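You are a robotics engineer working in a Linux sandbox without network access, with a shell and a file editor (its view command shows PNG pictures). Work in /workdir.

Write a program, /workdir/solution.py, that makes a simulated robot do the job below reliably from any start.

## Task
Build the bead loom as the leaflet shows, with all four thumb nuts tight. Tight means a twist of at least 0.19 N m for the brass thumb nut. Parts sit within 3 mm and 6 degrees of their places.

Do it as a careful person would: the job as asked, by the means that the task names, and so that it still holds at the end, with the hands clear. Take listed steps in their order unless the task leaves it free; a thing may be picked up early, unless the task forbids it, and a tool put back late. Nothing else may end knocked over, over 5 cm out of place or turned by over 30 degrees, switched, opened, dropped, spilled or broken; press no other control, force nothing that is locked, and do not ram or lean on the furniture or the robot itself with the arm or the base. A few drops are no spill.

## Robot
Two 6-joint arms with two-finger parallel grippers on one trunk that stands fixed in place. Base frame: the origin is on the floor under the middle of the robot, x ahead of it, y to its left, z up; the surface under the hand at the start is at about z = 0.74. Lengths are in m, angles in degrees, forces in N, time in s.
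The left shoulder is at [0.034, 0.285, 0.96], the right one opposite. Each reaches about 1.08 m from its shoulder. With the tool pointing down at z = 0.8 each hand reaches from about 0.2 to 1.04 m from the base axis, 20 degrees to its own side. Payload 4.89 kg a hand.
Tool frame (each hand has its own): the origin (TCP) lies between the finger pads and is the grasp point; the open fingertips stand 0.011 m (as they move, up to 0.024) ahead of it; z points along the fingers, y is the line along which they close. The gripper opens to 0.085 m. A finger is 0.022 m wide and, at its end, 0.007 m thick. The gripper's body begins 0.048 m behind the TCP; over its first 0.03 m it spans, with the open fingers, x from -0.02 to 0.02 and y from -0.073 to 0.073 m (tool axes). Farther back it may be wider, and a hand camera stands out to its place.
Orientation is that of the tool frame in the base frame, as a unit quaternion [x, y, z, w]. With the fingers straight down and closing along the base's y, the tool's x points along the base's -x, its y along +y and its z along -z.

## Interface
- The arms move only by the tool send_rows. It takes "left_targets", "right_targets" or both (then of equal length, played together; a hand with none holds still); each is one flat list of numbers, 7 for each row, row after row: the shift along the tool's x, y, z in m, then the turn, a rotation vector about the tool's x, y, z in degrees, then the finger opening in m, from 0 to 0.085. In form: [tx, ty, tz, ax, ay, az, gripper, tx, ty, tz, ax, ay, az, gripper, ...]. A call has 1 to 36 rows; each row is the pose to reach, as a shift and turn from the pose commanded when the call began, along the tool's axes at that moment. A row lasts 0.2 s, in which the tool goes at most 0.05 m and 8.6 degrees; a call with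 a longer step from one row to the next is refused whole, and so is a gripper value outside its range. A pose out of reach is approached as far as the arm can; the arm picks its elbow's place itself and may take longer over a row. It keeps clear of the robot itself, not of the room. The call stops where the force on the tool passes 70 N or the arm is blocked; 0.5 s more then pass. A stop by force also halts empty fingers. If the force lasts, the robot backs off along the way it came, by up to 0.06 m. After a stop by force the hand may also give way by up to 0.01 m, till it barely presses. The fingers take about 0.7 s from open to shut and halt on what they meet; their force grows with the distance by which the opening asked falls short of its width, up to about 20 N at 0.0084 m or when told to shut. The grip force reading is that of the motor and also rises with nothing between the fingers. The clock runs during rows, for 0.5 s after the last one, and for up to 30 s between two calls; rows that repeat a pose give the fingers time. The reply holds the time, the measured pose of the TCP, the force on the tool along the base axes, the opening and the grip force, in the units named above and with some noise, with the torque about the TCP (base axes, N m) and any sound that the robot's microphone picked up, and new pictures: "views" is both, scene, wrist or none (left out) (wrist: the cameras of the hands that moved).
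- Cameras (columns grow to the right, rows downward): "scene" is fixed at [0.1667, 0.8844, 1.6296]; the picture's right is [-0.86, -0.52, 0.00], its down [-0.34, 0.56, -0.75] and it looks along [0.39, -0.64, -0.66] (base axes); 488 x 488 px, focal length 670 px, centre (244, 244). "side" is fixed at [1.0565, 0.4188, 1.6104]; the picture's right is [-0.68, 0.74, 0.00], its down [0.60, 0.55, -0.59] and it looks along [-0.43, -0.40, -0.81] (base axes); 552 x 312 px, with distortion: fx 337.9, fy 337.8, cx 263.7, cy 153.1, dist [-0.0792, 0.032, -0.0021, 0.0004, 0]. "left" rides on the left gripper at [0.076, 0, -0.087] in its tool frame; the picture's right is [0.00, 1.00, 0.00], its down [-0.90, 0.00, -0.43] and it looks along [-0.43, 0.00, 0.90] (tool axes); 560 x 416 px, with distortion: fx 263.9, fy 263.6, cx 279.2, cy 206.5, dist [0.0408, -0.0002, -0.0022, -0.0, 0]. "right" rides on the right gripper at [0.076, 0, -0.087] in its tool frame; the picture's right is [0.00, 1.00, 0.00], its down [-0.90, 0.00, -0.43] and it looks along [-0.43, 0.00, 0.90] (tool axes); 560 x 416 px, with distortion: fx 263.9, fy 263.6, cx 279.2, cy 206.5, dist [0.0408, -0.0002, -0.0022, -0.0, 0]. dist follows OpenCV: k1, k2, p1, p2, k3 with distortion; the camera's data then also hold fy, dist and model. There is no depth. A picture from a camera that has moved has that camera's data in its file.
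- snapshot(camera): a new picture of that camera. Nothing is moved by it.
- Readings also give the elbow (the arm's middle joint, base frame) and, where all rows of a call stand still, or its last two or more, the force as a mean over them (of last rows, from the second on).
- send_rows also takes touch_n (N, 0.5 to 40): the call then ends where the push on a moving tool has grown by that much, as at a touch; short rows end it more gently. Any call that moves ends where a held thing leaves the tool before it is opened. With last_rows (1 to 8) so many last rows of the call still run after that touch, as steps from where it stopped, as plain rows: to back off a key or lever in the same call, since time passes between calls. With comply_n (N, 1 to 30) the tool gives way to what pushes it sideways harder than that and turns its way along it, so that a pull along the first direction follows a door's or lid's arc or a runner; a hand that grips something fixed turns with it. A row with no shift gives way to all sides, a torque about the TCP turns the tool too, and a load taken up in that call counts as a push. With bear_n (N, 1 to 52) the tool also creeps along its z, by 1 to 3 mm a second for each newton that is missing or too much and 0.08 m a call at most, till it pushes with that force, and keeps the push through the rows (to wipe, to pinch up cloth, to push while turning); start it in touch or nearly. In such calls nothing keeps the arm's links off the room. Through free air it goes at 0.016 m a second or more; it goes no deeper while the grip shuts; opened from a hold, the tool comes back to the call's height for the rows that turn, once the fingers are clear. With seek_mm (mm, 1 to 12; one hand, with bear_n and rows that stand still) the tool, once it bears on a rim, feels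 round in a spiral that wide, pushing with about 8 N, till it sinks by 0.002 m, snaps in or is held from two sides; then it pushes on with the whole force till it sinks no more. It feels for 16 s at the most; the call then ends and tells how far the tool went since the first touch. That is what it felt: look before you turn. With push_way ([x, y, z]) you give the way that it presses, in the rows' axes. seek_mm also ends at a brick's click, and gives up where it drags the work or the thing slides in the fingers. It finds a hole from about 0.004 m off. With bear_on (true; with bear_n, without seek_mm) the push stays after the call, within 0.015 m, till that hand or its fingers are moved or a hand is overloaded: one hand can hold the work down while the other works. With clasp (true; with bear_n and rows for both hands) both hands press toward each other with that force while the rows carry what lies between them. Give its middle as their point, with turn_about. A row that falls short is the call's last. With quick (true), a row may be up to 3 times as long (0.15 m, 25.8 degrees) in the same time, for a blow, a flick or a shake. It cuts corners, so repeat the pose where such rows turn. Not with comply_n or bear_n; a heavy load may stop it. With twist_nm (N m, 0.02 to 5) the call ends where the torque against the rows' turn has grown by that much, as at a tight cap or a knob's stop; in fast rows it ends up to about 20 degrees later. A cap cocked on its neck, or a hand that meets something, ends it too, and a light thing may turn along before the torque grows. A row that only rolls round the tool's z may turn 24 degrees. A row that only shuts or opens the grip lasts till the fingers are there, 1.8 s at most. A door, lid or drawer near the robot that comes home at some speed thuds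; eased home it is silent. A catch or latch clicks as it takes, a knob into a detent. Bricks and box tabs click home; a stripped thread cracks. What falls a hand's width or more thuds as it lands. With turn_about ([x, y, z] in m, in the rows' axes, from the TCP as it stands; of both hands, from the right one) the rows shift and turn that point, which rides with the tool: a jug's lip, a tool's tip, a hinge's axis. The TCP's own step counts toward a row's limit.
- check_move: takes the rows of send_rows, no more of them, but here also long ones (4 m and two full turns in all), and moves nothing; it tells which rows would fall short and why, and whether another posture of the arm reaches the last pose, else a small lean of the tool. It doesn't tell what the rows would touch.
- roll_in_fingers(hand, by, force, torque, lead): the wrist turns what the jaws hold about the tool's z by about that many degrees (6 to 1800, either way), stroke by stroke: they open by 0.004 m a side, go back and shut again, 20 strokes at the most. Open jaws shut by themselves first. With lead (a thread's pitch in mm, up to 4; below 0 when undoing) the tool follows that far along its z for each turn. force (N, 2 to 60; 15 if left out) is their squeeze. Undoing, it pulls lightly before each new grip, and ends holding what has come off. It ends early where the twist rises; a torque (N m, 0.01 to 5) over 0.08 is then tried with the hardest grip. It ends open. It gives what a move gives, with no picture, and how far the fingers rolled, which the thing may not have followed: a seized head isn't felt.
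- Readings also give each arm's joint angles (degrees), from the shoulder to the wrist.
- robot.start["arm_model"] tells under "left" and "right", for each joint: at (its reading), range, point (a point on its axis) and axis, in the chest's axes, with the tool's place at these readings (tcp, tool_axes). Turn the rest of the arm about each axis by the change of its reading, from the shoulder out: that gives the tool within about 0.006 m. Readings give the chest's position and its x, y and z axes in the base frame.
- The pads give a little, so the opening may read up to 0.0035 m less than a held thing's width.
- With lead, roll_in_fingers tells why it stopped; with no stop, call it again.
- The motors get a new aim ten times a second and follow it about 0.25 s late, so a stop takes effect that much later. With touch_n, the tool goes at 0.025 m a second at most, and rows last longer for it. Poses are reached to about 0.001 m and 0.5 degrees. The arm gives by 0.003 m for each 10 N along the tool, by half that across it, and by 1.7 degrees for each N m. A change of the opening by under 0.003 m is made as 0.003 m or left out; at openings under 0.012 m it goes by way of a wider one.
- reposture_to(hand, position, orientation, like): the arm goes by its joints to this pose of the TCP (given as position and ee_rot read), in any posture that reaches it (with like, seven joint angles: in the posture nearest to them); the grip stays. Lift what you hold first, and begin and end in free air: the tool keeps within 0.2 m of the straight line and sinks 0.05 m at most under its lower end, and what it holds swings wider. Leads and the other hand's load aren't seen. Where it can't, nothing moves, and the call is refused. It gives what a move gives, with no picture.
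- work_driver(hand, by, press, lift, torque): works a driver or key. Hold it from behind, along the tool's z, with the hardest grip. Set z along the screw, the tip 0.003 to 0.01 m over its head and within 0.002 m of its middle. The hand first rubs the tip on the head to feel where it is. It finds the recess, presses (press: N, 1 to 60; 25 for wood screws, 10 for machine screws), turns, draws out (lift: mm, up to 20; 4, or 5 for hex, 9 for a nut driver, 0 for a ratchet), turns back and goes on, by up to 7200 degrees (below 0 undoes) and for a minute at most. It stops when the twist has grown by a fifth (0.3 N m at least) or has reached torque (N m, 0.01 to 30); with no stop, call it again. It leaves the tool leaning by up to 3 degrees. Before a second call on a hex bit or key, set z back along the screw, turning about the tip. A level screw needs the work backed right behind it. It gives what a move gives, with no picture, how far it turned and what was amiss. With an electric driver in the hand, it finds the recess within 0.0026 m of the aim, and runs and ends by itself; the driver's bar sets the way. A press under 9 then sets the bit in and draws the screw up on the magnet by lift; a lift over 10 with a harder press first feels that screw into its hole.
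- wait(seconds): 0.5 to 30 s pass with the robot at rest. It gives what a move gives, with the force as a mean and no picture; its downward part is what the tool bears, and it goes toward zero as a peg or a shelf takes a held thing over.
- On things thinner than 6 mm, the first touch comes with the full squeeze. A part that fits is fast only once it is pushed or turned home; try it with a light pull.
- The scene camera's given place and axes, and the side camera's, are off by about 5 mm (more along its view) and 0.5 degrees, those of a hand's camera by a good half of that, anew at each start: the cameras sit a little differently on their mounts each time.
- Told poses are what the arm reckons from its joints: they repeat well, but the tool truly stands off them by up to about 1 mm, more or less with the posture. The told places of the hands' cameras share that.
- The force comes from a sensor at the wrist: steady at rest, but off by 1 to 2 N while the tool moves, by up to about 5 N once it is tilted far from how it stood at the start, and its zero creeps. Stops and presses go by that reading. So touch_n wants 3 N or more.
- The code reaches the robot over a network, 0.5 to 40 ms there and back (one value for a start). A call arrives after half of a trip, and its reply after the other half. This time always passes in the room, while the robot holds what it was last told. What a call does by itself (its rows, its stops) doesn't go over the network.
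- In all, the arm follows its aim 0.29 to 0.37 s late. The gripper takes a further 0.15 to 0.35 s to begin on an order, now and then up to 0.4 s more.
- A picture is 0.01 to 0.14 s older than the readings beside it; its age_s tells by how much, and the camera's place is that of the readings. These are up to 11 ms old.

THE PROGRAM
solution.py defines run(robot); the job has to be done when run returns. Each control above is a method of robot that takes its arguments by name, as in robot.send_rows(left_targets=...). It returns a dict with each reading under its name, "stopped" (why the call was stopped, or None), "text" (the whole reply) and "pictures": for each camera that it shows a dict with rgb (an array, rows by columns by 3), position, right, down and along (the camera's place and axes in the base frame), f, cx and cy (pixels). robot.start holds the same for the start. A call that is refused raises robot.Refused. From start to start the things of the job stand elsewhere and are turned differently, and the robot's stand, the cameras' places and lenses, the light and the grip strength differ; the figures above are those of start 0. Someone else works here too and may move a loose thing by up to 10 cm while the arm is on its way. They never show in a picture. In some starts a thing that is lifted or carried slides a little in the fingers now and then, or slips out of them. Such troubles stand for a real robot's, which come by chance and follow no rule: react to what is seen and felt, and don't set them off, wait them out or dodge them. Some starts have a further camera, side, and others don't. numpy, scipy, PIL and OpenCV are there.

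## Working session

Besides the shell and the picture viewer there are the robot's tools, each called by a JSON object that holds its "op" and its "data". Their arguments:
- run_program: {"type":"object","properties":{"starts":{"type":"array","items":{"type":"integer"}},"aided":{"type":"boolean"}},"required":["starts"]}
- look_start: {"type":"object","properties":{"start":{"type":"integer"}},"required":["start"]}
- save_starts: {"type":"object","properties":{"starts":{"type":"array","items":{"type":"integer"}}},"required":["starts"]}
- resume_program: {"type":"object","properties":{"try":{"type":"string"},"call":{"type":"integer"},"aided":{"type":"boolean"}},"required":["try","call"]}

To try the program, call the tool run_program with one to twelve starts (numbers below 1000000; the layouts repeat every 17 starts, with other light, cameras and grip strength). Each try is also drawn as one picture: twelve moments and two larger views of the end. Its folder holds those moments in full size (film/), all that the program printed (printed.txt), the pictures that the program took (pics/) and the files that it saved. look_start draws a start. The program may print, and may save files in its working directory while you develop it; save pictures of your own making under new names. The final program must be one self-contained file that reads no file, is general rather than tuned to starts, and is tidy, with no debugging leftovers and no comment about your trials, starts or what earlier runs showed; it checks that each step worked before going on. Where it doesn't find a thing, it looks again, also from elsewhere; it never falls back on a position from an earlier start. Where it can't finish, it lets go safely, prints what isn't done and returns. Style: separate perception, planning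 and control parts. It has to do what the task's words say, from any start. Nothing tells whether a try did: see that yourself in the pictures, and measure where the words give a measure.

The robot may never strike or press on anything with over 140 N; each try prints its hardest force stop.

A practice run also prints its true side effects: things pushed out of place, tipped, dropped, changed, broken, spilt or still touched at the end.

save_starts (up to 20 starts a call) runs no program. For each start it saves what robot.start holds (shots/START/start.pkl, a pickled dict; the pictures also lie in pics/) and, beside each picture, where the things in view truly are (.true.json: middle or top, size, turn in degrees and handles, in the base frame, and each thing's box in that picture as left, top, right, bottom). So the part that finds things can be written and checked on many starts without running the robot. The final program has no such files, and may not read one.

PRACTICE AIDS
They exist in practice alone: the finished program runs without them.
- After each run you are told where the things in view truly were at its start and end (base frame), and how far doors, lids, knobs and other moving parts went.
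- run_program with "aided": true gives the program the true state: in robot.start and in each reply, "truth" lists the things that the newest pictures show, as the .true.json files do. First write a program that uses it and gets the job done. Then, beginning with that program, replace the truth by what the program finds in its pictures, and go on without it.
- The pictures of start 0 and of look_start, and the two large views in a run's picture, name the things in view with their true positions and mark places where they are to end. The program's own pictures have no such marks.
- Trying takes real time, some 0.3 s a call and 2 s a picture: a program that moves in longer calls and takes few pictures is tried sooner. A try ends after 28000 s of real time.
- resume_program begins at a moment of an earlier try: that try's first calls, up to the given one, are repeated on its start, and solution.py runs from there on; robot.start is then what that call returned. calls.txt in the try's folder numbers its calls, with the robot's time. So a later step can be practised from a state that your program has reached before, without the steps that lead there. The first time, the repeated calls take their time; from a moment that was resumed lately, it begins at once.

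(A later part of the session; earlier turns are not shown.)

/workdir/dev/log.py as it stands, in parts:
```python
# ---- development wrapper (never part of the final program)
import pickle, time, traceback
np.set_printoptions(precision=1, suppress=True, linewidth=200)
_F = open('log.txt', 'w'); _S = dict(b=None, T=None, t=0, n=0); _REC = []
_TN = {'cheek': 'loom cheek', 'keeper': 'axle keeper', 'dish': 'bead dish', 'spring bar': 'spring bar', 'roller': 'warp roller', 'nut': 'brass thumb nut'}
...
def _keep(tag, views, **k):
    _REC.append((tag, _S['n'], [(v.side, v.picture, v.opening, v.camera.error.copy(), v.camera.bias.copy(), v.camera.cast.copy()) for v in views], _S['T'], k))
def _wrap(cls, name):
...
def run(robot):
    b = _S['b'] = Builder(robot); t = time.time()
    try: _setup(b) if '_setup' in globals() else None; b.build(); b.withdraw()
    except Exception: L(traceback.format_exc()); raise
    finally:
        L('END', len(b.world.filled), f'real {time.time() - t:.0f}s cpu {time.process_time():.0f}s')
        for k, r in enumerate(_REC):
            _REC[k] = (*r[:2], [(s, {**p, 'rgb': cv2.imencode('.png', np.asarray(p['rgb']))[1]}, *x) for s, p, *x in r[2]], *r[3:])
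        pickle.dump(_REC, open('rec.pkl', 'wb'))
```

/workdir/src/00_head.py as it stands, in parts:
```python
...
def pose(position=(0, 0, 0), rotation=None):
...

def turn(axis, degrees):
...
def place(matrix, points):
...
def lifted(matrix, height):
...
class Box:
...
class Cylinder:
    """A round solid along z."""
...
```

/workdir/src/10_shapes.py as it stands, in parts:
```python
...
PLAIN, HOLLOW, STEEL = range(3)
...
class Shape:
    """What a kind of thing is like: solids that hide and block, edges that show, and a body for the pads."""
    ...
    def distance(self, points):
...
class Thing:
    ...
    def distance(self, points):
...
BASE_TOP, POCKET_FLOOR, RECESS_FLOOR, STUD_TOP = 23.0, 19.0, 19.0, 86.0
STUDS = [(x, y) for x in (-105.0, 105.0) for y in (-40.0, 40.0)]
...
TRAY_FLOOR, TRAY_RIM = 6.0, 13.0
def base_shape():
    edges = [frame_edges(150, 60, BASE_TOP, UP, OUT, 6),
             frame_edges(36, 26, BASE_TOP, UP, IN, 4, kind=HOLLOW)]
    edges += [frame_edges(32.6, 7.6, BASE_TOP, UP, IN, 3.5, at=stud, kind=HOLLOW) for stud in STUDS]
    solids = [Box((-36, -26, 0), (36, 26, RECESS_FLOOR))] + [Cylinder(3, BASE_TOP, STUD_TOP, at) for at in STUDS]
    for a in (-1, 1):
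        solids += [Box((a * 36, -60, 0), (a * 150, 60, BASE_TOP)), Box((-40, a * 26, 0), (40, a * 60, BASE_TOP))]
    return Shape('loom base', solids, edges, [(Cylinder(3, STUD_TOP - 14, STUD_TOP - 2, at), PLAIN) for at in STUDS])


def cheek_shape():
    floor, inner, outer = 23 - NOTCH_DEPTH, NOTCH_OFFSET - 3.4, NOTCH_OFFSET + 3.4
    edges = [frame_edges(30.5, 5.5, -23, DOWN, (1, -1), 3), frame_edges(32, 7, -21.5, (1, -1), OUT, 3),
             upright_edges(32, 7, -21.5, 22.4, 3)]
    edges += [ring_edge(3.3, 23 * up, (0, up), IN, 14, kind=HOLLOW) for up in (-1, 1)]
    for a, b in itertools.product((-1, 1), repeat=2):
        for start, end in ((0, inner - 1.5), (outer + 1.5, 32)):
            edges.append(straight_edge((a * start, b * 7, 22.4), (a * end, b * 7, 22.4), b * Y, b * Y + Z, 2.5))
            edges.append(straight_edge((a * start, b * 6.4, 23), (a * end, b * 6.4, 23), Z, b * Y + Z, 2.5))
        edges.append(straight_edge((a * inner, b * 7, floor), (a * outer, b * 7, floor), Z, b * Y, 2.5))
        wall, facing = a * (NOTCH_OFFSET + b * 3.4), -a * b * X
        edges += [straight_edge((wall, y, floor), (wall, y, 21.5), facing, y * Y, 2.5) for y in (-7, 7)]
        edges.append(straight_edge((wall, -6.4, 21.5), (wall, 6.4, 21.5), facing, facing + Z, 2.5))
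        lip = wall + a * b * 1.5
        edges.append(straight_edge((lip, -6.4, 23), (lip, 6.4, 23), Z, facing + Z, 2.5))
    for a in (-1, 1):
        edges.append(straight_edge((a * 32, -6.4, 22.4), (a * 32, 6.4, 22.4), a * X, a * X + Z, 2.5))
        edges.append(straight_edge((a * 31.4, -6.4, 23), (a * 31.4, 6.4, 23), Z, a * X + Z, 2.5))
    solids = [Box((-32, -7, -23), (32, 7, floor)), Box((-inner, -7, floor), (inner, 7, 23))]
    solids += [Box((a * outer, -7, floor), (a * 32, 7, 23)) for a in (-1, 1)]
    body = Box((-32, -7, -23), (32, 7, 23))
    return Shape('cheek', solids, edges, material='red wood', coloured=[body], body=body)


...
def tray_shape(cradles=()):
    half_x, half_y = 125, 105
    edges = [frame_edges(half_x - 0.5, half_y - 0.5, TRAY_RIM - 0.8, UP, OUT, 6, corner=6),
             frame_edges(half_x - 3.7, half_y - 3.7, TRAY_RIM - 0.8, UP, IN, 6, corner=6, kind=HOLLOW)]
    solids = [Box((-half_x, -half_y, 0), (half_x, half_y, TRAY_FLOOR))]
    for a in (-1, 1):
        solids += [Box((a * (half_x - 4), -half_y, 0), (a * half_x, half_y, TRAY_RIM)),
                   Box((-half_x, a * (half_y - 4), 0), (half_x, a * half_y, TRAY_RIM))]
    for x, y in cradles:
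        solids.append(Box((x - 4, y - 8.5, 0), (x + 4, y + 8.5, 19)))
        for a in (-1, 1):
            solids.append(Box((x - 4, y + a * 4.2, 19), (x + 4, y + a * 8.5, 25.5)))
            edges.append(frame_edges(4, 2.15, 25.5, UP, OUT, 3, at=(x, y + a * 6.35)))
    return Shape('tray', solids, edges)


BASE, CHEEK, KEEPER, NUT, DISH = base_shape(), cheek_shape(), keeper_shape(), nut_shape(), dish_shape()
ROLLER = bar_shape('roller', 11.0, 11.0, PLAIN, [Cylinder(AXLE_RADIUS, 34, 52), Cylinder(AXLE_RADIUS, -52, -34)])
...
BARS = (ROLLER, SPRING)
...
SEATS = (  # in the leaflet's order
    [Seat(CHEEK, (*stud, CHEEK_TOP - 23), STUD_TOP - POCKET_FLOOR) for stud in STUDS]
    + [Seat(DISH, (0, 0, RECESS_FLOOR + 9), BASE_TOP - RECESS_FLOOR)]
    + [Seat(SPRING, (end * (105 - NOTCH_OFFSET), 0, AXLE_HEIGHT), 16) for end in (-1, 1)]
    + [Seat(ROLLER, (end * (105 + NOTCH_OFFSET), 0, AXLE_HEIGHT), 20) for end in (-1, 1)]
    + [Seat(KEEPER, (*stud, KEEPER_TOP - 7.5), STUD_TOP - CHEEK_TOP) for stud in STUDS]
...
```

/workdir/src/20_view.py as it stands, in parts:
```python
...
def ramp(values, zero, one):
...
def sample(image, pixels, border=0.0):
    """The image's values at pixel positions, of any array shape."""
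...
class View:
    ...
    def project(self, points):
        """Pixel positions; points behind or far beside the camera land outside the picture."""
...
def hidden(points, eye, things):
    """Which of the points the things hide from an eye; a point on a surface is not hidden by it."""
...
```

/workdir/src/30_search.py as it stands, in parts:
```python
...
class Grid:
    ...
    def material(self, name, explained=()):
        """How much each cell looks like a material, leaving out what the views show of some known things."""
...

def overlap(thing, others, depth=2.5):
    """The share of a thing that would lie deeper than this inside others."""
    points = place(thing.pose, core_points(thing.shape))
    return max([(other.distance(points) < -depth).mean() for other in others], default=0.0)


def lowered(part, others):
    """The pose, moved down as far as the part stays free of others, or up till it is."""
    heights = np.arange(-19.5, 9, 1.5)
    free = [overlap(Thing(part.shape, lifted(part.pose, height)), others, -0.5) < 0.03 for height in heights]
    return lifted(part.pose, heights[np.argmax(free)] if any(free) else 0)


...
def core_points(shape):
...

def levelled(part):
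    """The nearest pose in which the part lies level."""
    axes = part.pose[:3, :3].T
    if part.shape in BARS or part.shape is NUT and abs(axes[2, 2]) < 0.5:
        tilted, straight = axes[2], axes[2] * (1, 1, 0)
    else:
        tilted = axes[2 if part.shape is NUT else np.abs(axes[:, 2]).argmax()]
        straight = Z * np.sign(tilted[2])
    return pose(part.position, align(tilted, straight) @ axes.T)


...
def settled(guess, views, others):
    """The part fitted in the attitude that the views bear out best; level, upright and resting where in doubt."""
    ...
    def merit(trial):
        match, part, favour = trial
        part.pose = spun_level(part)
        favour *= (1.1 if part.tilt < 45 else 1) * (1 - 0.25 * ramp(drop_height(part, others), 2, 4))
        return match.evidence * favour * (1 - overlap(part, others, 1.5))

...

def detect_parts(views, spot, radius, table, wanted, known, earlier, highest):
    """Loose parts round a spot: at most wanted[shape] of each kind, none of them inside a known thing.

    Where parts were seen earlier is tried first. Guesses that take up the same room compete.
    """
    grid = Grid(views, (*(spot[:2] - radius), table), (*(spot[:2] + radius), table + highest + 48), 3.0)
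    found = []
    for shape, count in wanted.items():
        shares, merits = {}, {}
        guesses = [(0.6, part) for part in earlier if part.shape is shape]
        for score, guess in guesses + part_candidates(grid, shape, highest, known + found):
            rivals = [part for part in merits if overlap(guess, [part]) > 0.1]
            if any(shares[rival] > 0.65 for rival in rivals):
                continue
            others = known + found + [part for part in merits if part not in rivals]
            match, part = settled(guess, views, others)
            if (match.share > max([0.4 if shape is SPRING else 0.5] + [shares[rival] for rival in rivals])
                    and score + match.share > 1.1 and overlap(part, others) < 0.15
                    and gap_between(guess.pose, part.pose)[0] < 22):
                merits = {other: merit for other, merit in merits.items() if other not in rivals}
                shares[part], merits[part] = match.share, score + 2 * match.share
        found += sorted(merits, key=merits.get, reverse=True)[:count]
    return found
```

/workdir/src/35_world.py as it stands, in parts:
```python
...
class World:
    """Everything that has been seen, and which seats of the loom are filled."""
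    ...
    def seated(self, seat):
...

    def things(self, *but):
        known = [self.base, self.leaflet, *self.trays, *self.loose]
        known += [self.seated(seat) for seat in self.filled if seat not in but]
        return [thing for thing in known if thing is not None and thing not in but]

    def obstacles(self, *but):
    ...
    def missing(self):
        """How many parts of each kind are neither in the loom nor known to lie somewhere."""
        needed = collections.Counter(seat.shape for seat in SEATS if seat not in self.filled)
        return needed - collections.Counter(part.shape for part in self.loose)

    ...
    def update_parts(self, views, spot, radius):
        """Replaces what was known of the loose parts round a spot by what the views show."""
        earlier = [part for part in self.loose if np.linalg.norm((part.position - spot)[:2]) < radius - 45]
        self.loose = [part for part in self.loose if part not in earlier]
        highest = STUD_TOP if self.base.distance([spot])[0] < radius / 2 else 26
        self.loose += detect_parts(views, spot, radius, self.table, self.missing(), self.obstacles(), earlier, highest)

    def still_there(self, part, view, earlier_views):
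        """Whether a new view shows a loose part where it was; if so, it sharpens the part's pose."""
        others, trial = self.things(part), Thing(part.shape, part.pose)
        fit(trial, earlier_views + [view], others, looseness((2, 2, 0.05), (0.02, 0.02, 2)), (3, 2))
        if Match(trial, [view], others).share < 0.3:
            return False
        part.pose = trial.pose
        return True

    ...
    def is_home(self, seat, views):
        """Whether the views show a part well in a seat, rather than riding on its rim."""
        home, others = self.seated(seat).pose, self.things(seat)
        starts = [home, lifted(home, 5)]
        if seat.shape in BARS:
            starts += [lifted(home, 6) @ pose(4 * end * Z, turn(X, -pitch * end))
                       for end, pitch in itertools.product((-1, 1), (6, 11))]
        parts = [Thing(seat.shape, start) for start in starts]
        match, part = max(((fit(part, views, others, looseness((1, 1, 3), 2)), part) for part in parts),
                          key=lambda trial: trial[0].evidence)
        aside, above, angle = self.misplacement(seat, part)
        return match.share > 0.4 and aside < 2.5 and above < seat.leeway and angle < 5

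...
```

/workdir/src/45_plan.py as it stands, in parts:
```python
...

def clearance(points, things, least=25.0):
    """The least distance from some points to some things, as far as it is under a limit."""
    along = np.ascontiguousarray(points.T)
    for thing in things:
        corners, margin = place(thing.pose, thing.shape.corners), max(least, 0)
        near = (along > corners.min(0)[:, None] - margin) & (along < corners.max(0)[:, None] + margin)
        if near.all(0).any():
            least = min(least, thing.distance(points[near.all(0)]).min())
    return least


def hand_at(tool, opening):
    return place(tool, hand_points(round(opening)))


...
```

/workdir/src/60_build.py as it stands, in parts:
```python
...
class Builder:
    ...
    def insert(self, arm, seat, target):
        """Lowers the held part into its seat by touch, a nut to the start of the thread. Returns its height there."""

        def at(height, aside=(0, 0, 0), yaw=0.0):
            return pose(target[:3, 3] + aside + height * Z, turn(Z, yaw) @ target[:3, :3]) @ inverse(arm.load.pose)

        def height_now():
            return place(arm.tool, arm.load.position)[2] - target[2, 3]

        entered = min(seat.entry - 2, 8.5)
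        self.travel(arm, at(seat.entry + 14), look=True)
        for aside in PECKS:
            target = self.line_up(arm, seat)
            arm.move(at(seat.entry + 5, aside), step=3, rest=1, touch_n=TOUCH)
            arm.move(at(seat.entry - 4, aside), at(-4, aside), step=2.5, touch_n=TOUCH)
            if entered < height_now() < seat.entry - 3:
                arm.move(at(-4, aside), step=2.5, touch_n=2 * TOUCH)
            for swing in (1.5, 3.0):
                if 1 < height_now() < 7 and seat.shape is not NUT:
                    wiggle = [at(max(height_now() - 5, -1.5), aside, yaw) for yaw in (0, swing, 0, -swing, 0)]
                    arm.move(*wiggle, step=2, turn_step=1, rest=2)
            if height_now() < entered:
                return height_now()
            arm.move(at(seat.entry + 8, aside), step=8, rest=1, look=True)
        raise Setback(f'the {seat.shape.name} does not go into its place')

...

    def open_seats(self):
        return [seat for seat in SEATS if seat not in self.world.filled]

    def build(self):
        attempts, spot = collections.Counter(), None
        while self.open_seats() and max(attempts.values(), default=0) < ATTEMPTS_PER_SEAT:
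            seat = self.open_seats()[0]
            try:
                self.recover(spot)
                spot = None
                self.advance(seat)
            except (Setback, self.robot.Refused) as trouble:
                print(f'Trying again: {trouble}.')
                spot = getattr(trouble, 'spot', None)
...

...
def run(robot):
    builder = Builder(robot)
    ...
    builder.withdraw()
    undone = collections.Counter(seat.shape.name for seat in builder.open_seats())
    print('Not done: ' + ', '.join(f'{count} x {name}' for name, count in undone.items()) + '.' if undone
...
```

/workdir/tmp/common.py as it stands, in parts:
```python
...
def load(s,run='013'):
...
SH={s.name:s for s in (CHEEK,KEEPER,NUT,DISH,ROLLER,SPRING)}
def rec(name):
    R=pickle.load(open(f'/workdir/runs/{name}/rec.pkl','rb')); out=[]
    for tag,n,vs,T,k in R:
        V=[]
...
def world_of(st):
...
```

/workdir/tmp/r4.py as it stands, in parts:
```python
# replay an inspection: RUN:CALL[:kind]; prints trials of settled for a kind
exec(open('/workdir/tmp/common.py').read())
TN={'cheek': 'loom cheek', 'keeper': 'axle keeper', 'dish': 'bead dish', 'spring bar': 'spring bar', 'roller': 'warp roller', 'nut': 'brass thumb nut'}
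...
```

```bash
cd /workdir && for f in runs/01[67]_*/log.txt; do grep -v '   \.' $f | awk -v f=$f '/PLAN/{p=$0} /DROP|TUMBLE/{d=1} /PLAN/{d=0} /slipped|left the tool|SLID|has moved/{ if(!d) print substr(f,6,11), substr(p,1,45), "=>", substr($0,1,110)}'; done | head -60
```

```text
016_start18 [  462 #153] PLAN 6 spring bar right seat cos => [  478 #158]  held SLID [-0.1 -0.  -4.3] pitch 4.3 0.42->0.65 w 13.7 truth-est [-0.6 -0.1  2.6] yaw -100.0 til
016_start18 [  740 #249] PLAN 10 keeper left seat cost 1. => [  756 #254]  held SLID [-1.5  0.   1.5] pitch 0.5 0.50->0.72 w 63.8 truth-est [-0.5  0.3  1.6] yaw -88.0 tilt
016_start19 [  296 #94] PLAN 3 cheek left seat cost 0.0 l => [  320 #105] SETBACK the cheek slipped [690.6  37.9 842.2]
016_start19 [  296 #94] PLAN 3 cheek left seat cost 0.0 l => [  335 #114]  stop [273.8 207.9 313. ] yaw -0.1 F [-0.9  0.1  0.4] Tz 0.0 w 0.0  the held thing left the tool;
016_start19 [  296 #94] PLAN 3 cheek left seat cost 0.0 l => [  335 #114] SETBACK the cheek slipped [ 528.3  211.9 1072.2]
016_start19 [  878 #305] PLAN 11 keeper left seat cost 1. => [  893 #310]  held SLID [-0.5  0.   1.9] pitch 0.8 0.26->0.67 w 64.0 truth-est [-0.7  0.7  1.7] yaw -92.0 tilt
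016_start19 [ 1536 #617] PLAN 16 nut right seat cost 0.8  => [ 1552 #622]  held SLID [ 0.2  0.  -1.6] pitch -1.8 0.44->0.86 w 23.2 truth-est [0.1 0.3 1.3] yaw 153.0 tilt 1
016_start20 [  359 #116] PLAN 4 dish right seat cost 1.4  => [  375 #121]  held SLID [ 0.4 -0.   0.4] pitch -0.0 0.37->0.53 w 49.9 truth-est [-0.2 -0.   0.3] yaw -1.0 tilt
016_start20 [  359 #116] PLAN 4 dish right seat cost 1.4  => [  382 #124] SETBACK the dish slipped [ 764.1 -136.2  844.4]
016_start20 [  359 #116] PLAN 4 dish right seat cost 1.4  => [  390 #126] SETBACK the dish slipped [ 608.8 -135.   785.1]
016_start20 [  757 #253] PLAN 10 keeper left mat cost 10. => [  773 #258]  held SLID [-2.2  0.   2.2] pitch 1.4 0.39->0.71 w 64.0 truth-est [-0.1 -0.8  1.6] yaw -83.0 tilt
016_start20 [  804 #268] PLAN 10 keeper right seat cost 1 => [  818 #273]  held SLID [-2.2 -0.   2.1] pitch -0.0 0.38->0.68 w 64.0 truth-est [-0.2 -0.   1.7] yaw -90.0 til
016_start20 [  863 #291] PLAN 11 keeper left seat cost 1. => [  879 #296]  held SLID [-2.1  0.   2.1] pitch 0.4 0.41->0.69 w 64.0 truth-est [-0.5 -0.2  1.6] yaw -83.0 tilt
016_start20 [  917 #311] PLAN 12 keeper left seat cost 1. => [  931 #316]  held SLID [-1.9  0.1  2. ] pitch -0.1 0.44->0.67 w 64.0 truth-est [0.1 0.2 1.6] yaw -83.0 tilt 0
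016_start21 [  349 #114] PLAN 4 dish right seat cost 1.4  => [  364 #119]  held SLID [0.6 0.  0.1] pitch -0.2 0.36->0.52 w 50.0 truth-est [ 0.2 -1.2  0. ] yaw 0.0 tilt 0
016_start21 [  404 #134] PLAN 5 spring bar right seat cos => [  420 #139]  held SLID [-0.7 -0.1 -1.8] pitch 2.2 0.34->0.54 w 13.6 truth-est [-0.  -0.9  2.1] yaw -90.0 tilt
016_start21 [  747 #255] PLAN 11 keeper left seat cost 1. => [  761 #260]  held SLID [-1.6 -0.1  1.1] pitch -0.3 0.32->0.70 w 64.0 truth-est [ 0.2 -1.1  1.4] yaw -90.0 til
016_start21 [  800 #275] PLAN 12 keeper left seat cost 1. => [  815 #280]  held SLID [-1.4 -0.1  1.2] pitch -0.6 0.47->0.68 w 64.0 truth-est [-0.8 -0.3  1.4] yaw -90.0 til
016_start21 [  871 #296] PLAN 13 nut right seat cost 0.8  => [  888 #301]  held SLID [-0.2 -0.  -1. ] pitch -2.4 0.48->0.81 w 23.2 truth-est [-58.8  13.8   1. ] yaw 90.0 t
016_start21 [ 1524 #589] PLAN 16 nut right seat cost 4.0  => [ 1544 #594]  held SLID [ 0.6 -0.1 -1.9] pitch -9.2 0.51->0.75 w 24.4 truth-est [ 20.9 125.   69.2] yaw -146.0
016_start23 [  519 #169] PLAN 6 spring bar right seat cos => [  538 #174]  held SLID [-0.1 -0.4  0.9] pitch -0.0 0.33->0.48 w 13.7 truth-est [0.3 0.7 5.1] yaw 175.0 tilt 1
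016_start23 [  519 #169] PLAN 6 spring bar right seat cos => [  545 #177]  held SLID [ 3.   0.3 -3.4] pitch 4.1 0.45->0.68 w 13.7 truth-est [ 0.2 -0.1  4.8] yaw 84.0 tilt 
016_start23 [  592 #194] PLAN 7 roller right seat cost 1. => [  607 #201] SETBACK the roller slipped [ 689.7 -439.4  874.6]
016_start23 [  761 #250] PLAN 9 keeper left seat cost 1.0 => [  776 #255]  held SLID [-1.9 -0.   1.4] pitch 0.1 0.24->0.75 w 64.1 truth-est [-0.2  0.3  2.4] yaw -89.0 tilt
016_start23 [  815 #270] PLAN 10 keeper left seat cost 1. => [  829 #275]  held SLID [-1.7 -0.   1.4] pitch 0.3 0.35->0.71 w 64.1 truth-est [-0.3 -0.   2.4] yaw -90.0 tilt
016_start23 [  868 #290] PLAN 11 keeper left seat cost 1. => [  882 #295]  held SLID [-1.6 -0.   1.6] pitch 0.1 0.50->0.78 w 64.1 truth-est [-0.3  0.1  2.4] yaw -89.0 tilt
016_start23 [  868 #290] PLAN 11 keeper left seat cost 1. => [  895 #302]  held SLID [-0.1 -0.1 -1. ] pitch 0.5 0.33->0.73 w 64.1 truth-est [-1.7  1.   4.8] yaw -97.0 tilt
016_start23 [  926 #314] PLAN 12 keeper left seat cost 1. => [  940 #319]  held SLID [-1.5 -0.   1.2] pitch 0.7 0.33->0.73 w 64.1 truth-est [-0.3  0.4  2.3] yaw -89.0 tilt
016_start23 [  926 #314] PLAN 12 keeper left seat cost 1. => [  946 #322]  held SLID [-0.1 -0.   1.1] pitch -0.2 0.35->0.72 w 64.1 truth-est [-1.4  0.8  2.6] yaw -97.0 til
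016_start23 [  985 #335] PLAN 13 nut right seat cost 1.2  => [ 1006 #341]  held SLID [ 1.1  0.  -2.4] pitch -0.5 0.57->0.82 w 24.9 truth-est [-18.5 -78.2   2. ] yaw -169.0
016_start23 [ 1164 #426] PLAN 14 nut right seat cost 0.8  => [ 1186 #434]  held SLID [-0.6 -0.  -0.3] pitch -0.9 0.43->0.86 w 23.2 truth-est [-0.   0.2  1. ] yaw -6.0 tilt
016_start23 [ 1526 #615] PLAN 16 nut right seat cost 1.6  => [ 1545 #620]  held SLID [-0.1  0.  -1.7] pitch -1.2 0.25->0.86 w 23.2 truth-est [0.7 0.6 2. ] yaw 153.0 tilt 0
016_start24 [  120 #33] PLAN 0 cheek right seat cost 1.1  => [  135 #38]  held SLID [-0.6 -0.  -0. ] pitch 0.4 0.57->0.84 w 64.0 truth-est [-0.6  0.2  1.2] yaw -92.0 tilt 
016_start24 [  624 #218] PLAN 9 keeper left mat cost 10.0 => [  639 #223]  held SLID [-1.5 -0.   1. ] pitch -0.7 0.33->0.72 w 64.0 truth-est [-0.9 -0.1  1.8] yaw -92.0 til
016_start24 [  726 #256] PLAN 10 keeper left seat cost 11 => [  740 #261]  held SLID [-1.8  0.   1.5] pitch 0.2 0.32->0.62 w 64.0 truth-est [ 0.  -0.5  1.7] yaw -92.0 tilt
016_start24 [  832 #296] PLAN 12 keeper left seat cost 1. => [  846 #301]  held SLID [-1.8 -0.   1.2] pitch 0.4 0.24->0.69 w 64.0 truth-est [-0.7 -0.5  1.7] yaw -92.0 tilt
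016_start24 [ 1462 #596] PLAN 16 nut right seat cost 0.8  => [ 1477 #601]  held SLID [-0.1 -0.  -1.1] pitch -2.8 0.51->0.82 w 23.0 truth-est [0.2 0.3 1.2] yaw 118.0 tilt 1
016_start25 [  632 #219] PLAN 9 keeper right seat cost 2. => [  648 #224]  held SLID [-1.2 -0.   1. ] pitch 0.1 0.51->0.73 w 64.0 truth-est [-0.2  0.4  2.3] yaw -96.0 tilt
016_start25 [  691 #240] PLAN 10 keeper left mat cost 10. => [  708 #245]  held SLID [-1.1  0.   2.8] pitch -0.1 0.15->0.70 w 64.0 truth-est [-0.9  0.7  0.7] yaw -97.0 til
016_start25 [  796 #278] PLAN 11 keeper left seat cost 1. => [  810 #283]  held SLID [-1.5  0.   2.8] pitch 0.1 0.40->0.71 w 64.0 truth-est [-0.9  0.2  1.1] yaw -97.0 tilt
016_start25 [  851 #299] PLAN 12 keeper left seat cost 1. => [  860 #302] SETBACK the keeper has moved [743.4 233.  751.7]
016_start26 [  630 #218] PLAN 9 keeper left seat cost 1.1 => [  645 #223]  held SLID [-1.3 -0.   1. ] pitch -0.6 0.44->0.73 w 64.0 truth-est [-0.6 -0.1  1.5] yaw -90.0 til
016_start26 [  685 #238] PLAN 10 keeper left seat cost 1. => [  701 #243]  held SLID [-0.9 -0.1  0.5] pitch -0.3 0.42->0.70 w 64.0 truth-est [-0.7 -0.2  1.6] yaw -89.0 til
016_start26 [  740 #258] PLAN 11 keeper left seat cost 1. => [  756 #263]  held SLID [-1.3 -0.1  1. ] pitch 0.3 0.46->0.71 w 64.0 truth-est [-0.6  0.   1.5] yaw -89.0 tilt
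016_start26 [ 1525 #625] PLAN 16 nut right mat cost 16.2  => [ 1549 #633]  held SLID [-2.2  0.1  1.4] pitch -9.7 0.39->0.67 w 23.2 truth-est [77.9 23.9 55.3] yaw -150.0 ti
016_start27 [  109 #32] PLAN 0 cheek left seat cost 0.1 l => [  125 #37]  held SLID [ 0.4  1.  -0.1] pitch -0.1 0.31->0.75 w 65.0 truth-est [-1.  -0.   2.7] yaw -92.0 tilt
016_start27 [  109 #32] PLAN 0 cheek left seat cost 0.1 l => [  131 #40] SETBACK the base has moved None
016_start27 [  231 #67] PLAN 0 cheek left seat cost 0.1 l => [  245 #72]  held SLID [ 0.5  1.  -0.3] pitch -0.3 0.32->0.80 w 64.2 truth-est [-0.9  0.5  2.7] yaw -92.0 tilt
016_start27 [  231 #67] PLAN 0 cheek left seat cost 0.1 l => [  250 #75] SETBACK the base has moved None
016_start27 [  231 #67] PLAN 0 cheek left seat cost 0.1 l => [  379 #109]  held SLID [1.  0.3 9.5] pitch 2.1 0.14->0.75 w 63.8 truth-est [-1.8 -0.6 -6.2] yaw -90.0 tilt 1
016_start27 [  399 #117] PLAN 0 cheek left seat cost 0.1  => [  414 #122]  held SLID [ 0.4  1.  -0.2] pitch -0.5 0.31->0.77 w 64.2 truth-est [-1.   0.4  2.7] yaw -92.0 til
016_start27 [  399 #117] PLAN 0 cheek left seat cost 0.1  => [  420 #125] SETBACK the base has moved None
016_start27 [  569 #167] PLAN 0 cheek left seat cost 0.1  => [  582 #172]  held SLID [ 0.2  1.  -0. ] pitch 0.0 0.35->0.79 w 64.2 truth-est [-0.9  0.3  2.7] yaw -91.0 tilt
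016_start27 [  569 #167] PLAN 0 cheek left seat cost 0.1  => [  589 #175] SETBACK the base has moved None
016_start27 [  569 #167] PLAN 0 cheek left seat cost 0.1  => [  718 #209]  held SLID [0.2 0.2 2.5] pitch 0.6 0.23->0.76 w 63.8 truth-est [-1.  -0.7  0.1] yaw -90.0 tilt 0
016_start27 [  738 #217] PLAN 0 cheek left seat cost 0.1  => [  752 #222]  held SLID [ 0.2  0.9 -0.3] pitch 0.1 0.37->0.80 w 64.2 truth-est [-0.1 -0.1  2.7] yaw -91.0 tilt
016_start27 [  738 #217] PLAN 0 cheek left seat cost 0.1  => [  758 #225] SETBACK the base has moved None
016_start27 [  858 #252] PLAN 0 cheek left seat cost 0.1  => [  872 #257]  held SLID [ 0.5  1.  -0.5] pitch -0.1 0.38->0.81 w 64.2 truth-est [-1.1 -0.1  2.7] yaw -90.0 til
016_start27 [  858 #252] PLAN 0 cheek left seat cost 0.1  => [  878 #260] SETBACK the base has moved None
016_start27 [  858 #252] PLAN 0 cheek left seat cost 0.1  => [  901 #268]  stop [  8.6  -4.7 139. ] yaw 70.0 F [0.9 1.1 0.6] Tz 0.01 w 47.5  the held thing left the tool; 
```

```bash
cd /workdir && python - <<'EOF'
import re
def sub(f,a,b,n=1):
    s=open(f).read(); assert s.count(a)>=1,(f,a); open(f,'w').write(s.replace(a,b) if n==0 else s.replace(a,b,n))
# dev wrapper: stream records
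sub('dev/log.py',"_REC = []","_R = open('rec.pkl', 'wb')")
sub('dev/log.py',"""    _REC.append((tag, _S['n'], [(v.side, v.picture, v.opening, v.camera.error.copy(), v.camera.bias.copy(), v.camera.cast.copy()) for v in views], _S['T'], k))""",
"""    pickle.dump((tag, _S['n'], [(v.side, {**v.picture, 'rgb': cv2.imencode('.png', v.rgb)[1]}, v.opening, v.camera.error.copy(), v.camera.bias.copy(), v.camera.cast.copy()) for v in views], _S['T'], k), _R); _R.flush()""")
s=open('dev/log.py').read(); i=s.index("        for k, r in enumerate(_REC):"); s=s[:i]
s=s.replace("cpu {time.process_time():.0f}s')","cpu {time.process_time():.0f}s mem {resource.getrusage(0).ru_maxrss // 1000}MB')").replace("import pickle, time, traceback","import pickle, resource, time, traceback")
open('dev/log.py','w').write(s)
sub('tmp/common.py',"""    R=pickle.load(open(f'/workdir/runs/{name}/rec.pkl','rb')); out=[]
""","""    f=open(f'/workdir/runs/{name}/rec.pkl','rb'); R=[]; out=[]
    try:
        while True: r=pickle.load(f); R+=r if isinstance(r,list) else [r]
    except (EOFError,pickle.UnpicklingError): pass
""")
# base with pockets; tray floor deep
sub('src/10_shapes.py',"""    solids = [Box((-36, -26, 0), (36, 26, RECESS_FLOOR))] + [Cylinder(3, BASE_TOP, STUD_TOP, at) for at in STUDS]
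    for a in (-1, 1):
        solids += [Box((a * 36, -60, 0), (a * 150, 60, BASE_TOP)), Box((-40, a * 26, 0), (40, a * 60, BASE_TOP))]
    return Shape('loom base', solids, edges, [(Cylinder(3, STUD_TOP - 14, STUD_TOP - 2, at), PLAIN) for at in STUDS])
""","""    lands = [(36, -32.4, 150, 32.4), (36, -60, 72.4, 60), (137.6, -60, 150, 60), (-150, 47.6, 150, 60), (-40, 26, 40, 60)]
    solids = [Box((-150, -60, 0), (150, 60, POCKET_FLOOR))] + [Cylinder(3, POCKET_FLOOR, STUD_TOP, at) for at in STUDS]
    solids += [Box((a * x, a * y, 0), (a * far_x, a * far_y, BASE_TOP)) for x, y, far_x, far_y in lands for a in (-1, 1)]
    return Shape('loom base', solids, edges, [(Cylinder(3, STUD_TOP - 14, STUD_TOP - 2, at), PLAIN) for at in STUDS])
""")
sub('src/10_shapes.py',"solids = [Box((-half_x, -half_y, 0), (half_x, half_y, TRAY_FLOOR))]","solids = [Box((-half_x, -half_y, -20), (half_x, half_y, TRAY_FLOOR))]")
EOF
grep -n RECESS_FLOOR src/*.py; awk 'length>120{print FILENAME": "FNR}' src/*.py
```

```text
src/10_shapes.py:108:BASE_TOP, POCKET_FLOOR, RECESS_FLOOR, STUD_TOP = 23.0, 19.0, 19.0, 86.0
src/10_shapes.py:232:    + [Seat(DISH, (0, 0, RECESS_FLOOR + 9), BASE_TOP - RECESS_FLOOR)]
src/10_shapes.py: 118
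src/10_shapes.py: 120
```

```bash
cd /workdir && python - <<'EOF'
def sub(f,a,b,n=1):
    s=open(f).read(); assert s.count(a)>=1,(f,a); open(f,'w').write(s.replace(a,b) if n==0 else s.replace(a,b,n))
s=open('src/10_shapes.py').read()
i=s.index("    lands = [(36"); j=s.index("def cheek_shape")
s=s[:i]+"""    studs = [Cylinder(3, POCKET_FLOOR, STUD_TOP, at) for at in STUDS]
    solids = [Box((-150, -60, 0), (150, 60, POCKET_FLOOR))] + studs
    for a in (-1, 1):
        solids += [Box((a * x, a * y, 0), (a * far_x, a * far_y, BASE_TOP)) for x, y, far_x, far_y in (
            (36, -32.4, 150, 32.4), (36, -60, 72.4, 60), (137.6, -60, 150, 60), (-150, 47.6, 150, 60), (-40, 26, 40, 60))]
    return Shape('loom base', solids, edges, [(Cylinder(3, STUD_TOP - 14, STUD_TOP - 2, at), PLAIN) for at in STUDS],
                 opaque=[Box((-150, -60, 0), (150, 60, BASE_TOP))] + studs)


"""+s[j:]
s=s.replace("""        solids += [Box((a * x, a * y, 0), (a * far_x, a * far_y, BASE_TOP)) for x, y, far_x, far_y in (
            (36, -32.4, 150, 32.4), (36, -60, 72.4, 60), (137.6, -60, 150, 60), (-150, 47.6, 150, 60), (-40, 26, 40, 60))]
""","""        solids += [Box((a * x, a * y, 0), (a * far_x, a * far_y, BASE_TOP)) for x, y, far_x, far_y in lands]
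""").replace("""    studs = [Cylinder(3, POCKET_FLOOR""","""    lands = [(36, -33, 150, 33), (36, -60, 72.4, 60), (137.6, -60, 150, 60), (-150, 47.6, 150, 60), (-40, 26, 40, 60)]
    studs = [Cylinder(3, POCKET_FLOOR""").replace("(36, -33, 150, 33)","(36, -32, 150, 32)")
open('src/10_shapes.py','w').write(s)

# clearance moves to geometry; sunk test
s=open('src/45_plan.py').read(); i=s.index("def clearance("); j=s.index("def hand_at(")
cl=s[i:j]; open('src/45_plan.py','w').write(s[:i]+s[j:])
sub('src/30_search.py',"def overlap(thing, others",cl+"def overlap(thing, others")
sub('src/30_search.py',"def lowered(part, others):",'''def sunk(part, others):
    """How deep the part's corners would lie inside others."""
    return -clearance(place(part.pose, part.shape.corners), others, 0)


def lowered(part, others):''')
sub('src/30_search.py',"return match.evidence * favour * (1 - overlap(part, others, 1.5))","return match.evidence * favour * (1 - overlap(part, others, 1.5)) * (1 - 0.7 * ramp(sunk(part, others), 2, 4))")
sub('src/30_search.py',"and score + match.share > 1.1 and overlap(part, others) < 0.15","and score + match.share > 1.1 and overlap(part, others) < 0.15 and sunk(part, others) < 6")
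sub('src/30_search.py','''    Where parts were seen earlier is tried first. Guesses that take up the same room compete.''','''    Where parts are expected is tried first. Guesses that take up the same room compete.''')
sub('src/30_search.py',"wanted, known, earlier, highest):","wanted, known, expected, highest):")
sub('src/30_search.py',"for part in earlier if part.shape is shape]","for part in expected if part.shape is shape]")
sub('src/35_world.py',"""        earlier = [part for part in self.loose if np.linalg.norm((part.position - spot)[:2]) < radius - 45]
        self.loose = [part for part in self.loose if part not in earlier]
        highest = STUD_TOP if self.base.distance([spot])[0] < radius / 2 else 26
        self.loose += detect_parts(views, spot, radius, self.table, self.missing(), self.obstacles(), earlier, highest)
""","""        expected = [part for part in self.loose + self.fallen_into_seats()
                    if np.linalg.norm((part.position - spot)[:2]) < radius - 45]
        self.loose = [part for part in self.loose if part not in expected]
        highest = STUD_TOP if self.base.distance([spot])[0] < radius / 2 else 26
        self.loose += detect_parts(views, spot, radius, self.table, self.missing(), self.obstacles(), expected, highest)

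    def fallen_into_seats(self):
        \"\"\"How parts of the kind that is next would lie if they had fallen into the seats that take them.\"\"\"
        shape = self.open_seats()[0].shape
        return [Thing(shape, lifted(self.seated(seat).pose, 1)) for seat in self.open_seats()
                if seat.shape is shape or seat.shape in BARS and shape in BARS]
""")
sub('src/35_world.py',"""    def things(self, *but):""","""    def open_seats(self):
        return [seat for seat in SEATS if seat not in self.filled]

    def things(self, *but):""")
sub('src/35_world.py',"collections.Counter(seat.shape for seat in SEATS if seat not in self.filled)","collections.Counter(seat.shape for seat in self.open_seats())")
sub('src/35_world.py',"""                       for end, pitch in itertools.product((-1, 1), (6, 11))]
""","""                       for end, pitch in itertools.product((-1, 1), (6, 11))]
        else:
            starts.append(home @ pose((5 if seat.shape is KEEPER else 0) * Z, turn(X, 180)))
""")
sub('src/60_build.py',"""    def open_seats(self):
        return [seat for seat in SEATS if seat not in self.world.filled]

""","")
sub('src/60_build.py',"self.open_seats()","self.world.open_seats()",0)
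sub('src/60_build.py',"builder.open_seats()","builder.world.open_seats()")
sub('src/60_build.py',"does not go into its place')","does not go into its place', target[:3, 3])")
EOF
awk 'length>120{print FILENAME": "FNR}' src/*.py; export OMP_NUM_THREADS=1; python tmp/r4.py 017_start4:208:roller 017_start8:225:roller 017_start7:290:keeper 017_start7:374:nut
```

```text
017_start4:208:roller 9s
   [ 788.08 -120.48  795.04] tilt 0 share 0.81 ev 102
   true [([0.788, -0.12, 0.796], -95.0, 0)]
017_start8:225:roller 4s
   [ 762.93 -421.26  761.51] tilt 0 share 0.81 ev 71
   [ 804.58 -233.64  795.49] tilt 0 share 0.84 ev 103
   true [([0.804, -0.234, 0.796], -74.0, 0), ([0.762, -0.422, 0.762], -85.0, 0)]
017_start7:290:keeper 1s
   [553.83  14.52 746.28] tilt 180 share 0.87 ev 131
   true [([0.554, 0.015, 0.747], 149.0, 180)]
017_start7:374:nut 5s
   [ 659.3  -304.97  751.67] tilt 0 share 0.80 ev 65
   [ 614.51 -303.12  751.67] tilt 0 share 0.74 ev 54
   [ 656.52 -371.7   751.68] tilt 0 share 0.73 ev 54
   true [([0.615, -0.303, 0.753], 88.0, 0)]
```

```bash
cd /workdir && cat > tmp/s3.py <<'EOF'
# is_home on recorded seats, and seat guesses on empty seats
exec(open('/workdir/tmp/common.py').read())
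import multiprocessing as mp
cv2.setNumThreads(1)
_m=World.misplacement; last=[0]
def mpl(self,s,p): last[0]=_m(self,s,p); return last[0]
World.misplacement=mpl
def job(run):
    line=run
    for tag,n,V,T,k in rec(run):
        if tag=='seated':
            w=world_of(k['state']); s=SEATS[k['seat']]; ok=w.is_home(s,V)
            if not ok: line+=f" #{n}:{k['seat']} NOT{np.round(last[0],1)}"
            if s not in w.filled: w.filled.append(s)
            if not w.open_seats() or not ok: continue
            spot=w.seated(s).position
            for g in w.fallen_into_seats():
                if np.linalg.norm((g.position-spot)[:2])<130:
                    m,p=settled(g,V,w.obstacles())
                    if m.share>.4 and sunk(p,w.obstacles())<6 and overlap(p,w.obstacles())<.15: line+=f" #{n}:{g.shape.name[:2]}{m.share:.2f}/{m.shown:.0f}"
            for o in w.open_seats():
                if o.shape is w.open_seats()[0].shape and np.linalg.norm((w.seated(o).position-spot)[:2])<130 and w.is_home(o,V): line+=f" #{n}:HOME{SEATS.index(o)}"
    return line
runs=[r[5:] for r in sorted(glob.glob('runs/'+sys.argv[1])) if r[5:] not in ('017_start14','016_start27')]
with mp.Pool(2) as pool:
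    for line in pool.imap(job,runs): print(line,flush=True)
EOF
export OMP_NUM_THREADS=1; time python tmp/s3.py '01[67]_*'
```

```text
016_start18 #109:di0.46/128 #210:ke0.49/219 #210:ke0.49/213 #210:HOME11 #210:HOME12 #246:HOME10 #286:ke0.48/182 #286:HOME12
016_start19 #160:di0.60/70 #261:ke0.52/207 #261:HOME11 #261:HOME12 #282:ke0.50/175 #282:HOME10 #322:ke0.47/179 #322:HOME12
016_start20 #112:di0.58/69 #229:ke0.49/215 #229:ke0.44/183 #229:HOME11 #249:HOME10 #308:ke0.57/182 #308:HOME12
016_start21 #110:di0.62/63 #211:ke0.41/198 #211:ke0.50/195 #211:HOME11 #211:HOME12 #232:ke0.45/215 #232:HOME10 #272:ke0.45/197 #272:HOME12
016_start23 #110:di0.46/209 #191:6 NOT[ 4.5  9.8 10.1] #246:ke0.44/221 #246:ke0.41/206 #246:HOME11 #267:HOME10
016_start24 #111:di0.66/101 #214:ke0.51/207 #214:ke0.50/209 #214:HOME11 #214:HOME12 #250:ke0.48/182 #250:HOME10 #293:HOME12
016_start25 #115:di0.69/80 #216:ke0.48/207 #216:HOME11 #216:HOME12 #236:ke0.45/190 #236:HOME10 #296:HOME12
016_start26 #214:ke0.52/207 #214:ke0.52/198 #214:HOME11 #214:HOME12 #235:ke0.58/199 #235:HOME10 #275:HOME12
016_start28 #110:di0.47/196 #211:ke0.52/219 #211:ke0.48/214 #211:HOME11 #211:HOME12 #232:HOME10 #287:HOME12
016_start31 #110:di0.49/112 #213:ke0.47/214 #213:ke0.41/204 #213:HOME11 #213:HOME12 #234:ke0.47/171 #234:HOME10 #274:ke0.55/169 #274:HOME12
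016_start32 #112:di0.67/100 #264:ke0.49/215 #264:HOME11 #264:HOME12 #285:HOME10 #337:HOME12
017_start1 #176:di0.50/61 #306:ke0.47/216 #306:ke0.44/204 #306:HOME11 #342:ke0.55/175 #383:ke0.44/176 #383:HOME12
017_start10 #110:di0.62/76 #228:ke0.47/217 #228:ke0.40/204 #228:HOME11 #264:HOME10 #337:HOME12
017_start11 #406:ke0.48/219 #406:ke0.44/206 #406:HOME11 #427:ke0.47/180 #427:HOME10
017_start15 #111:di0.59/70 #214:ke0.43/214 #214:ke0.48/214 #214:HOME11 #234:HOME10 #274:ke0.60/184 #274:HOME12
017_start2 #114:di0.58/64 #217:ke0.42/221 #217:HOME11 #250:ke0.58/180 #250:HOME10 #293:HOME12
017_start3 #235:di0.62/71 #391:ke0.47/178 #391:HOME10 #450:HOME12
017_start4 #49:ch0.41/241 #49:HOME1 #110:di0.45/231
017_start6 #109:di0.58/62 #251:ke0.49/219 #251:ke0.46/206 #251:HOME11 #272:HOME10 #331:ke0.60/195 #331:HOME12
017_start7 #169:di0.54/56 #270:ke0.50/208 #270:ke0.48/205 #270:HOME11 #270:HOME12 #309:ke0.45/173 #309:HOME10 #350:ke0.63/184 #541:13 NOT[0.1 3.  1.1] #822:9 NOT[ 0.1 -4.   1.8]
017_start8
017_start9 #172:di0.44/236 #345:ke0.50/208 #345:HOME11 #366:HOME10 #406:HOME12
real	3m55.558s
user	7m24.522s
sys	0m6.687s
```

```bash
cd /workdir && python - <<'EOF'
def sub(f,a,b,n=1):
    s=open(f).read(); assert s.count(a)>=1,(f,a); open(f,'w').write(s.replace(a,b) if n==0 else s.replace(a,b,n))
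sub('src/30_search.py',"def levelled(part):",'''def colouring(part, views, others):
    """How much the views, where they would show a part, look like its material."""
    points, values = place(part.pose, core_points(part.shape)), []
    for view in views:
        pixels = view.project(points[~hidden(points, view.eye, [view.hand, *others])])
        values += list(sample(view.material(part.shape.material), pixels))
    return sum(values) / max(len(values), 1)


def levelled(part):''')
EOF
cat > tmp/s4.py <<'EOF'
exec(open('/workdir/tmp/common.py').read())
import multiprocessing as mp
cv2.setNumThreads(1)
def job(run):
    out=[]
    for tag,n,V,T,k in rec(run):
        if tag=='seated':
            w=world_of(k['state']); s=SEATS[k['seat']]
            out.append((s.shape.name,'real',colouring(w.seated(s),V,w.things(s)),run,n))
            if s not in w.filled: w.filled.append(s)
            for o in w.open_seats():
                if o.shape is w.open_seats()[0].shape and np.linalg.norm((w.seated(o).position-w.seated(s).position)[:2])<130: out.append((o.shape.name,'empty',colouring(w.seated(o),V,w.things(o)),run,n))
    return out
runs=[r[5:] for r in sorted(glob.glob('runs/'+sys.argv[1])) if r[5:] not in ('017_start14','016_start27')]
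with mp.Pool(2) as pool: A=sum(pool.map(job,runs),[])
for name in SH:
    for kind in ('real','empty'):
        a=sorted((x[2:] for x in A if x[:2]==(name,kind)),reverse=kind=='empty'); print(name,kind,len(a),'median %.2f'%np.median([x[0] for x in a]),[(round(float(x[0]),2),x[1][2:],x[2]) for x in a[:3]])
EOF
export OMP_NUM_THREADS=1; time python tmp/s4.py '01[567]_*'
```

```text
cheek real 104 median 0.90 [(0.83, '7_start8', 106), (0.83, '7_start9', 172), (0.84, '5_start13', 72)]
cheek empty 52 median 0.00 [(0.0, '7_start10', 49), (0.0, '7_start7', 50), (0.0, '7_start10', 90)]
keeper real 97 median 0.76 [(0.28, '7_start7', 822), (0.49, '6_start21', 232), (0.55, '6_start24', 313)]
keeper empty 96 median 0.05 [(0.14, '6_start20', 229), (0.12, '6_start23', 246), (0.11, '5_start12', 236)]
nut real 95 median 0.90 [(0.66, '6_start18', 487), (0.66, '6_start23', 518), (0.66, '7_start10', 572)]
nut empty 96 median 0.00 [(0.02, '6_start24', 313), (0.01, '7_start10', 375), (0.01, '7_start7', 370)]
dish real 26 median 0.89 [(0.84, '6_start20', 149), (0.86, '6_start25', 136), (0.87, '7_start15', 133)]
dish empty 26 median 0.00 [(0.0, '7_start9', 172), (0.0, '7_start8', 143), (0.0, '7_start7', 169)]
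roller real 48 median 0.01 [(0.0, '7_start3', 371), (0.0, '5_start13', 201), (0.0, '7_start15', 196)]
roller empty 27 median 0.01 [(0.06, '6_start19', 221), (0.04, '7_start10', 188), (0.02, '7_start4', 189)]
spring bar real 53 median 0.87 [(0.72, '6_start23', 191), (0.83, '6_start20', 169), (0.84, '6_start24', 154)]
spring bar empty 52 median 0.01 [(0.03, '6_start19', 181), (0.03, '6_start19', 181), (0.02, '7_start6', 146)]
real	0m20.420s
user	0m33.670s
sys	0m5.447s
```

```bash
cd /workdir && python - <<'EOF'
def sub(f,a,b,n=1):
    s=open(f).read(); assert s.count(a)>=1,(f,a); open(f,'w').write(s.replace(a,b) if n==0 else s.replace(a,b,n))
sub('src/30_search.py','''def colouring(part, views, others):
    """How much the views, where they would show a part, look like its material."""''','''def shows_colour(part, views, others):
    """Whether the views have a part's colour where they would show it. A roller has none of its own."""''')
sub('src/30_search.py',"    return sum(values) / max(len(values), 1)\n","    return part.shape is ROLLER or sum(values) > 0.3 * len(values)\n")
s=open('src/35_world.py').read(); i=s.index("    def fallen_into_seats"); j=s.index("    def still_there")
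s=s[:i]+'''    def fallen_into_seats(self, views):
        """Parts of the kind that comes next, lying in those open seats where the views suggest one."""
        shape = self.open_seats()[0].shape
        guesses = [Thing(shape, lifted(self.seated(seat).pose, 1)) for seat in self.open_seats()
                   if seat.shape is shape or seat.shape in BARS and shape in BARS]
        return [guess for guess in guesses if shows_colour(guess, views, self.things())]

'''+s[j:]
s=s.replace("self.loose + self.fallen_into_seats()","self.loose + self.fallen_into_seats(views)")
s=s.replace("        return match.share > 0.4 and aside < 2.5 and above < seat.leeway and angle < 5",
"""        return (match.share > 0.4 and aside < 2.5 and abs(above) < seat.leeway and angle < 5
                and shows_colour(part, views, others))""")
open('src/35_world.py','w').write(s)
EOF
grep -v '   \.' runs/017_start7/log.txt | grep -A14 'PLAN 13' | head -24 | cut -c1-175
```

```text
[ 1232 #374] PLAN 13 nut right seat cost 0.8 lean 0 w 24 open 38 yaw -6 tilt 0->0 endlean 0 at [ 659.3 -305.   751.7] truth-est [-44.3   2.    1.3] yaw 88.0 tilt 0
[ 1246 #377]  hover True [0.  0.1 0. ] 0.74
[ 1251 #379]  held SLID [-0.4 -0.  -0.5] pitch -2.1 0.47->0.71 w 24.9 truth-est [-44.4   1.8   1.3] yaw 88.0 tilt 0
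[ 1260 #382] TUMBLE nut [ 595.  -195.   828.3]
[ 1263 #383] SETBACK tumbled [ 594.8 -195.4  828.3]
[ 1273 #386]  inspect [ 594.8 -195.4] 210 missing [] 7s
[ 1288 #389]  inspect [ 584.3 -236.7] 120 missing [] 2s
[ 1288 #389] PLAN 13 nut right seat cost 1.0 lean 0 w 24 open 38 yaw -49 tilt 0->0 endlean 0 at [ 584.4 -236.6  745.8] truth-est [ 30.6 -66.4   7.2] yaw 88.0 tilt 0
[ 1301 #392]  hover True [0.  0.1 0. ] 0.72
[ 1306 #394]  held  [ 0.  0. -0.] pitch -3.4 0.70->0.79 w 23.2 truth-est [ 30.9 -66.2   7.2] yaw 88.0 tilt 0
[ 1308 #395] DROP nut row 19 of 25
[ 1313 #396] SETBACK the nut slipped [ 779.1 -167.1  870.8]
[ 1327 #402]  inspect [ 779.1 -167.1] 210 missing [] 2s | nut [ 763.2 -163.3  802.3] tilt 90
[ 1339 #405]  inspect [ 614.6 -303.2] 120 missing [] 2s | nut [ 616.9 -306.3  743.4] tilt 29
[ 1339 #405] PLAN 13 nut right mat cost 22.9 lean 30 w 24 open 38 yaw -76 tilt 29->0 endlean 30 at [ 616.9 -306.3  743.4] truth-est [-1.9  3.3  9.6] yaw 88.0 tilt 0
[ 1359 #409]  hover False [0. 0. 0.] 0.27
[ 1359 #409] SETBACK the nut has moved [ 616.9 -306.3  743.4]
[ 1372 #414]  inspect [ 616.9 -306.3] 210 missing [] 3s | nut [ 763.2 -163.3  802.3] tilt 90
[ 1384 #417]  inspect [ 614.3 -303.5] 120 missing [] 2s
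[ 1384 #417] PLAN 13 nut right seat cost 0.8 lean 0 w 24 open 38 yaw 0 tilt 0->0 endlean 0 at [ 614.3 -303.2  751.7] truth-est [0.7 0.2 1.3] yaw 88.0 tilt 0
[ 1395 #420]  hover True [0.  0.1 0. ] 0.75
[ 1400 #422]  held  [ 0.   0.  -0.8] pitch -1.2 0.61->0.74 w 24.9 truth-est [0.7 0.1 1.3] yaw 88.0 tilt 1
[ 1408 #425]  held  [ 0.  -0.1 -0.3] pitch 0.7 0.69->0.74 w 24.3 truth-est [0.1 0.6 0.8] yaw -133.0 tilt 1
[ 1408 #425]  track True 1 [ 0.2 -1.   0. ] 0.05 0.78
```

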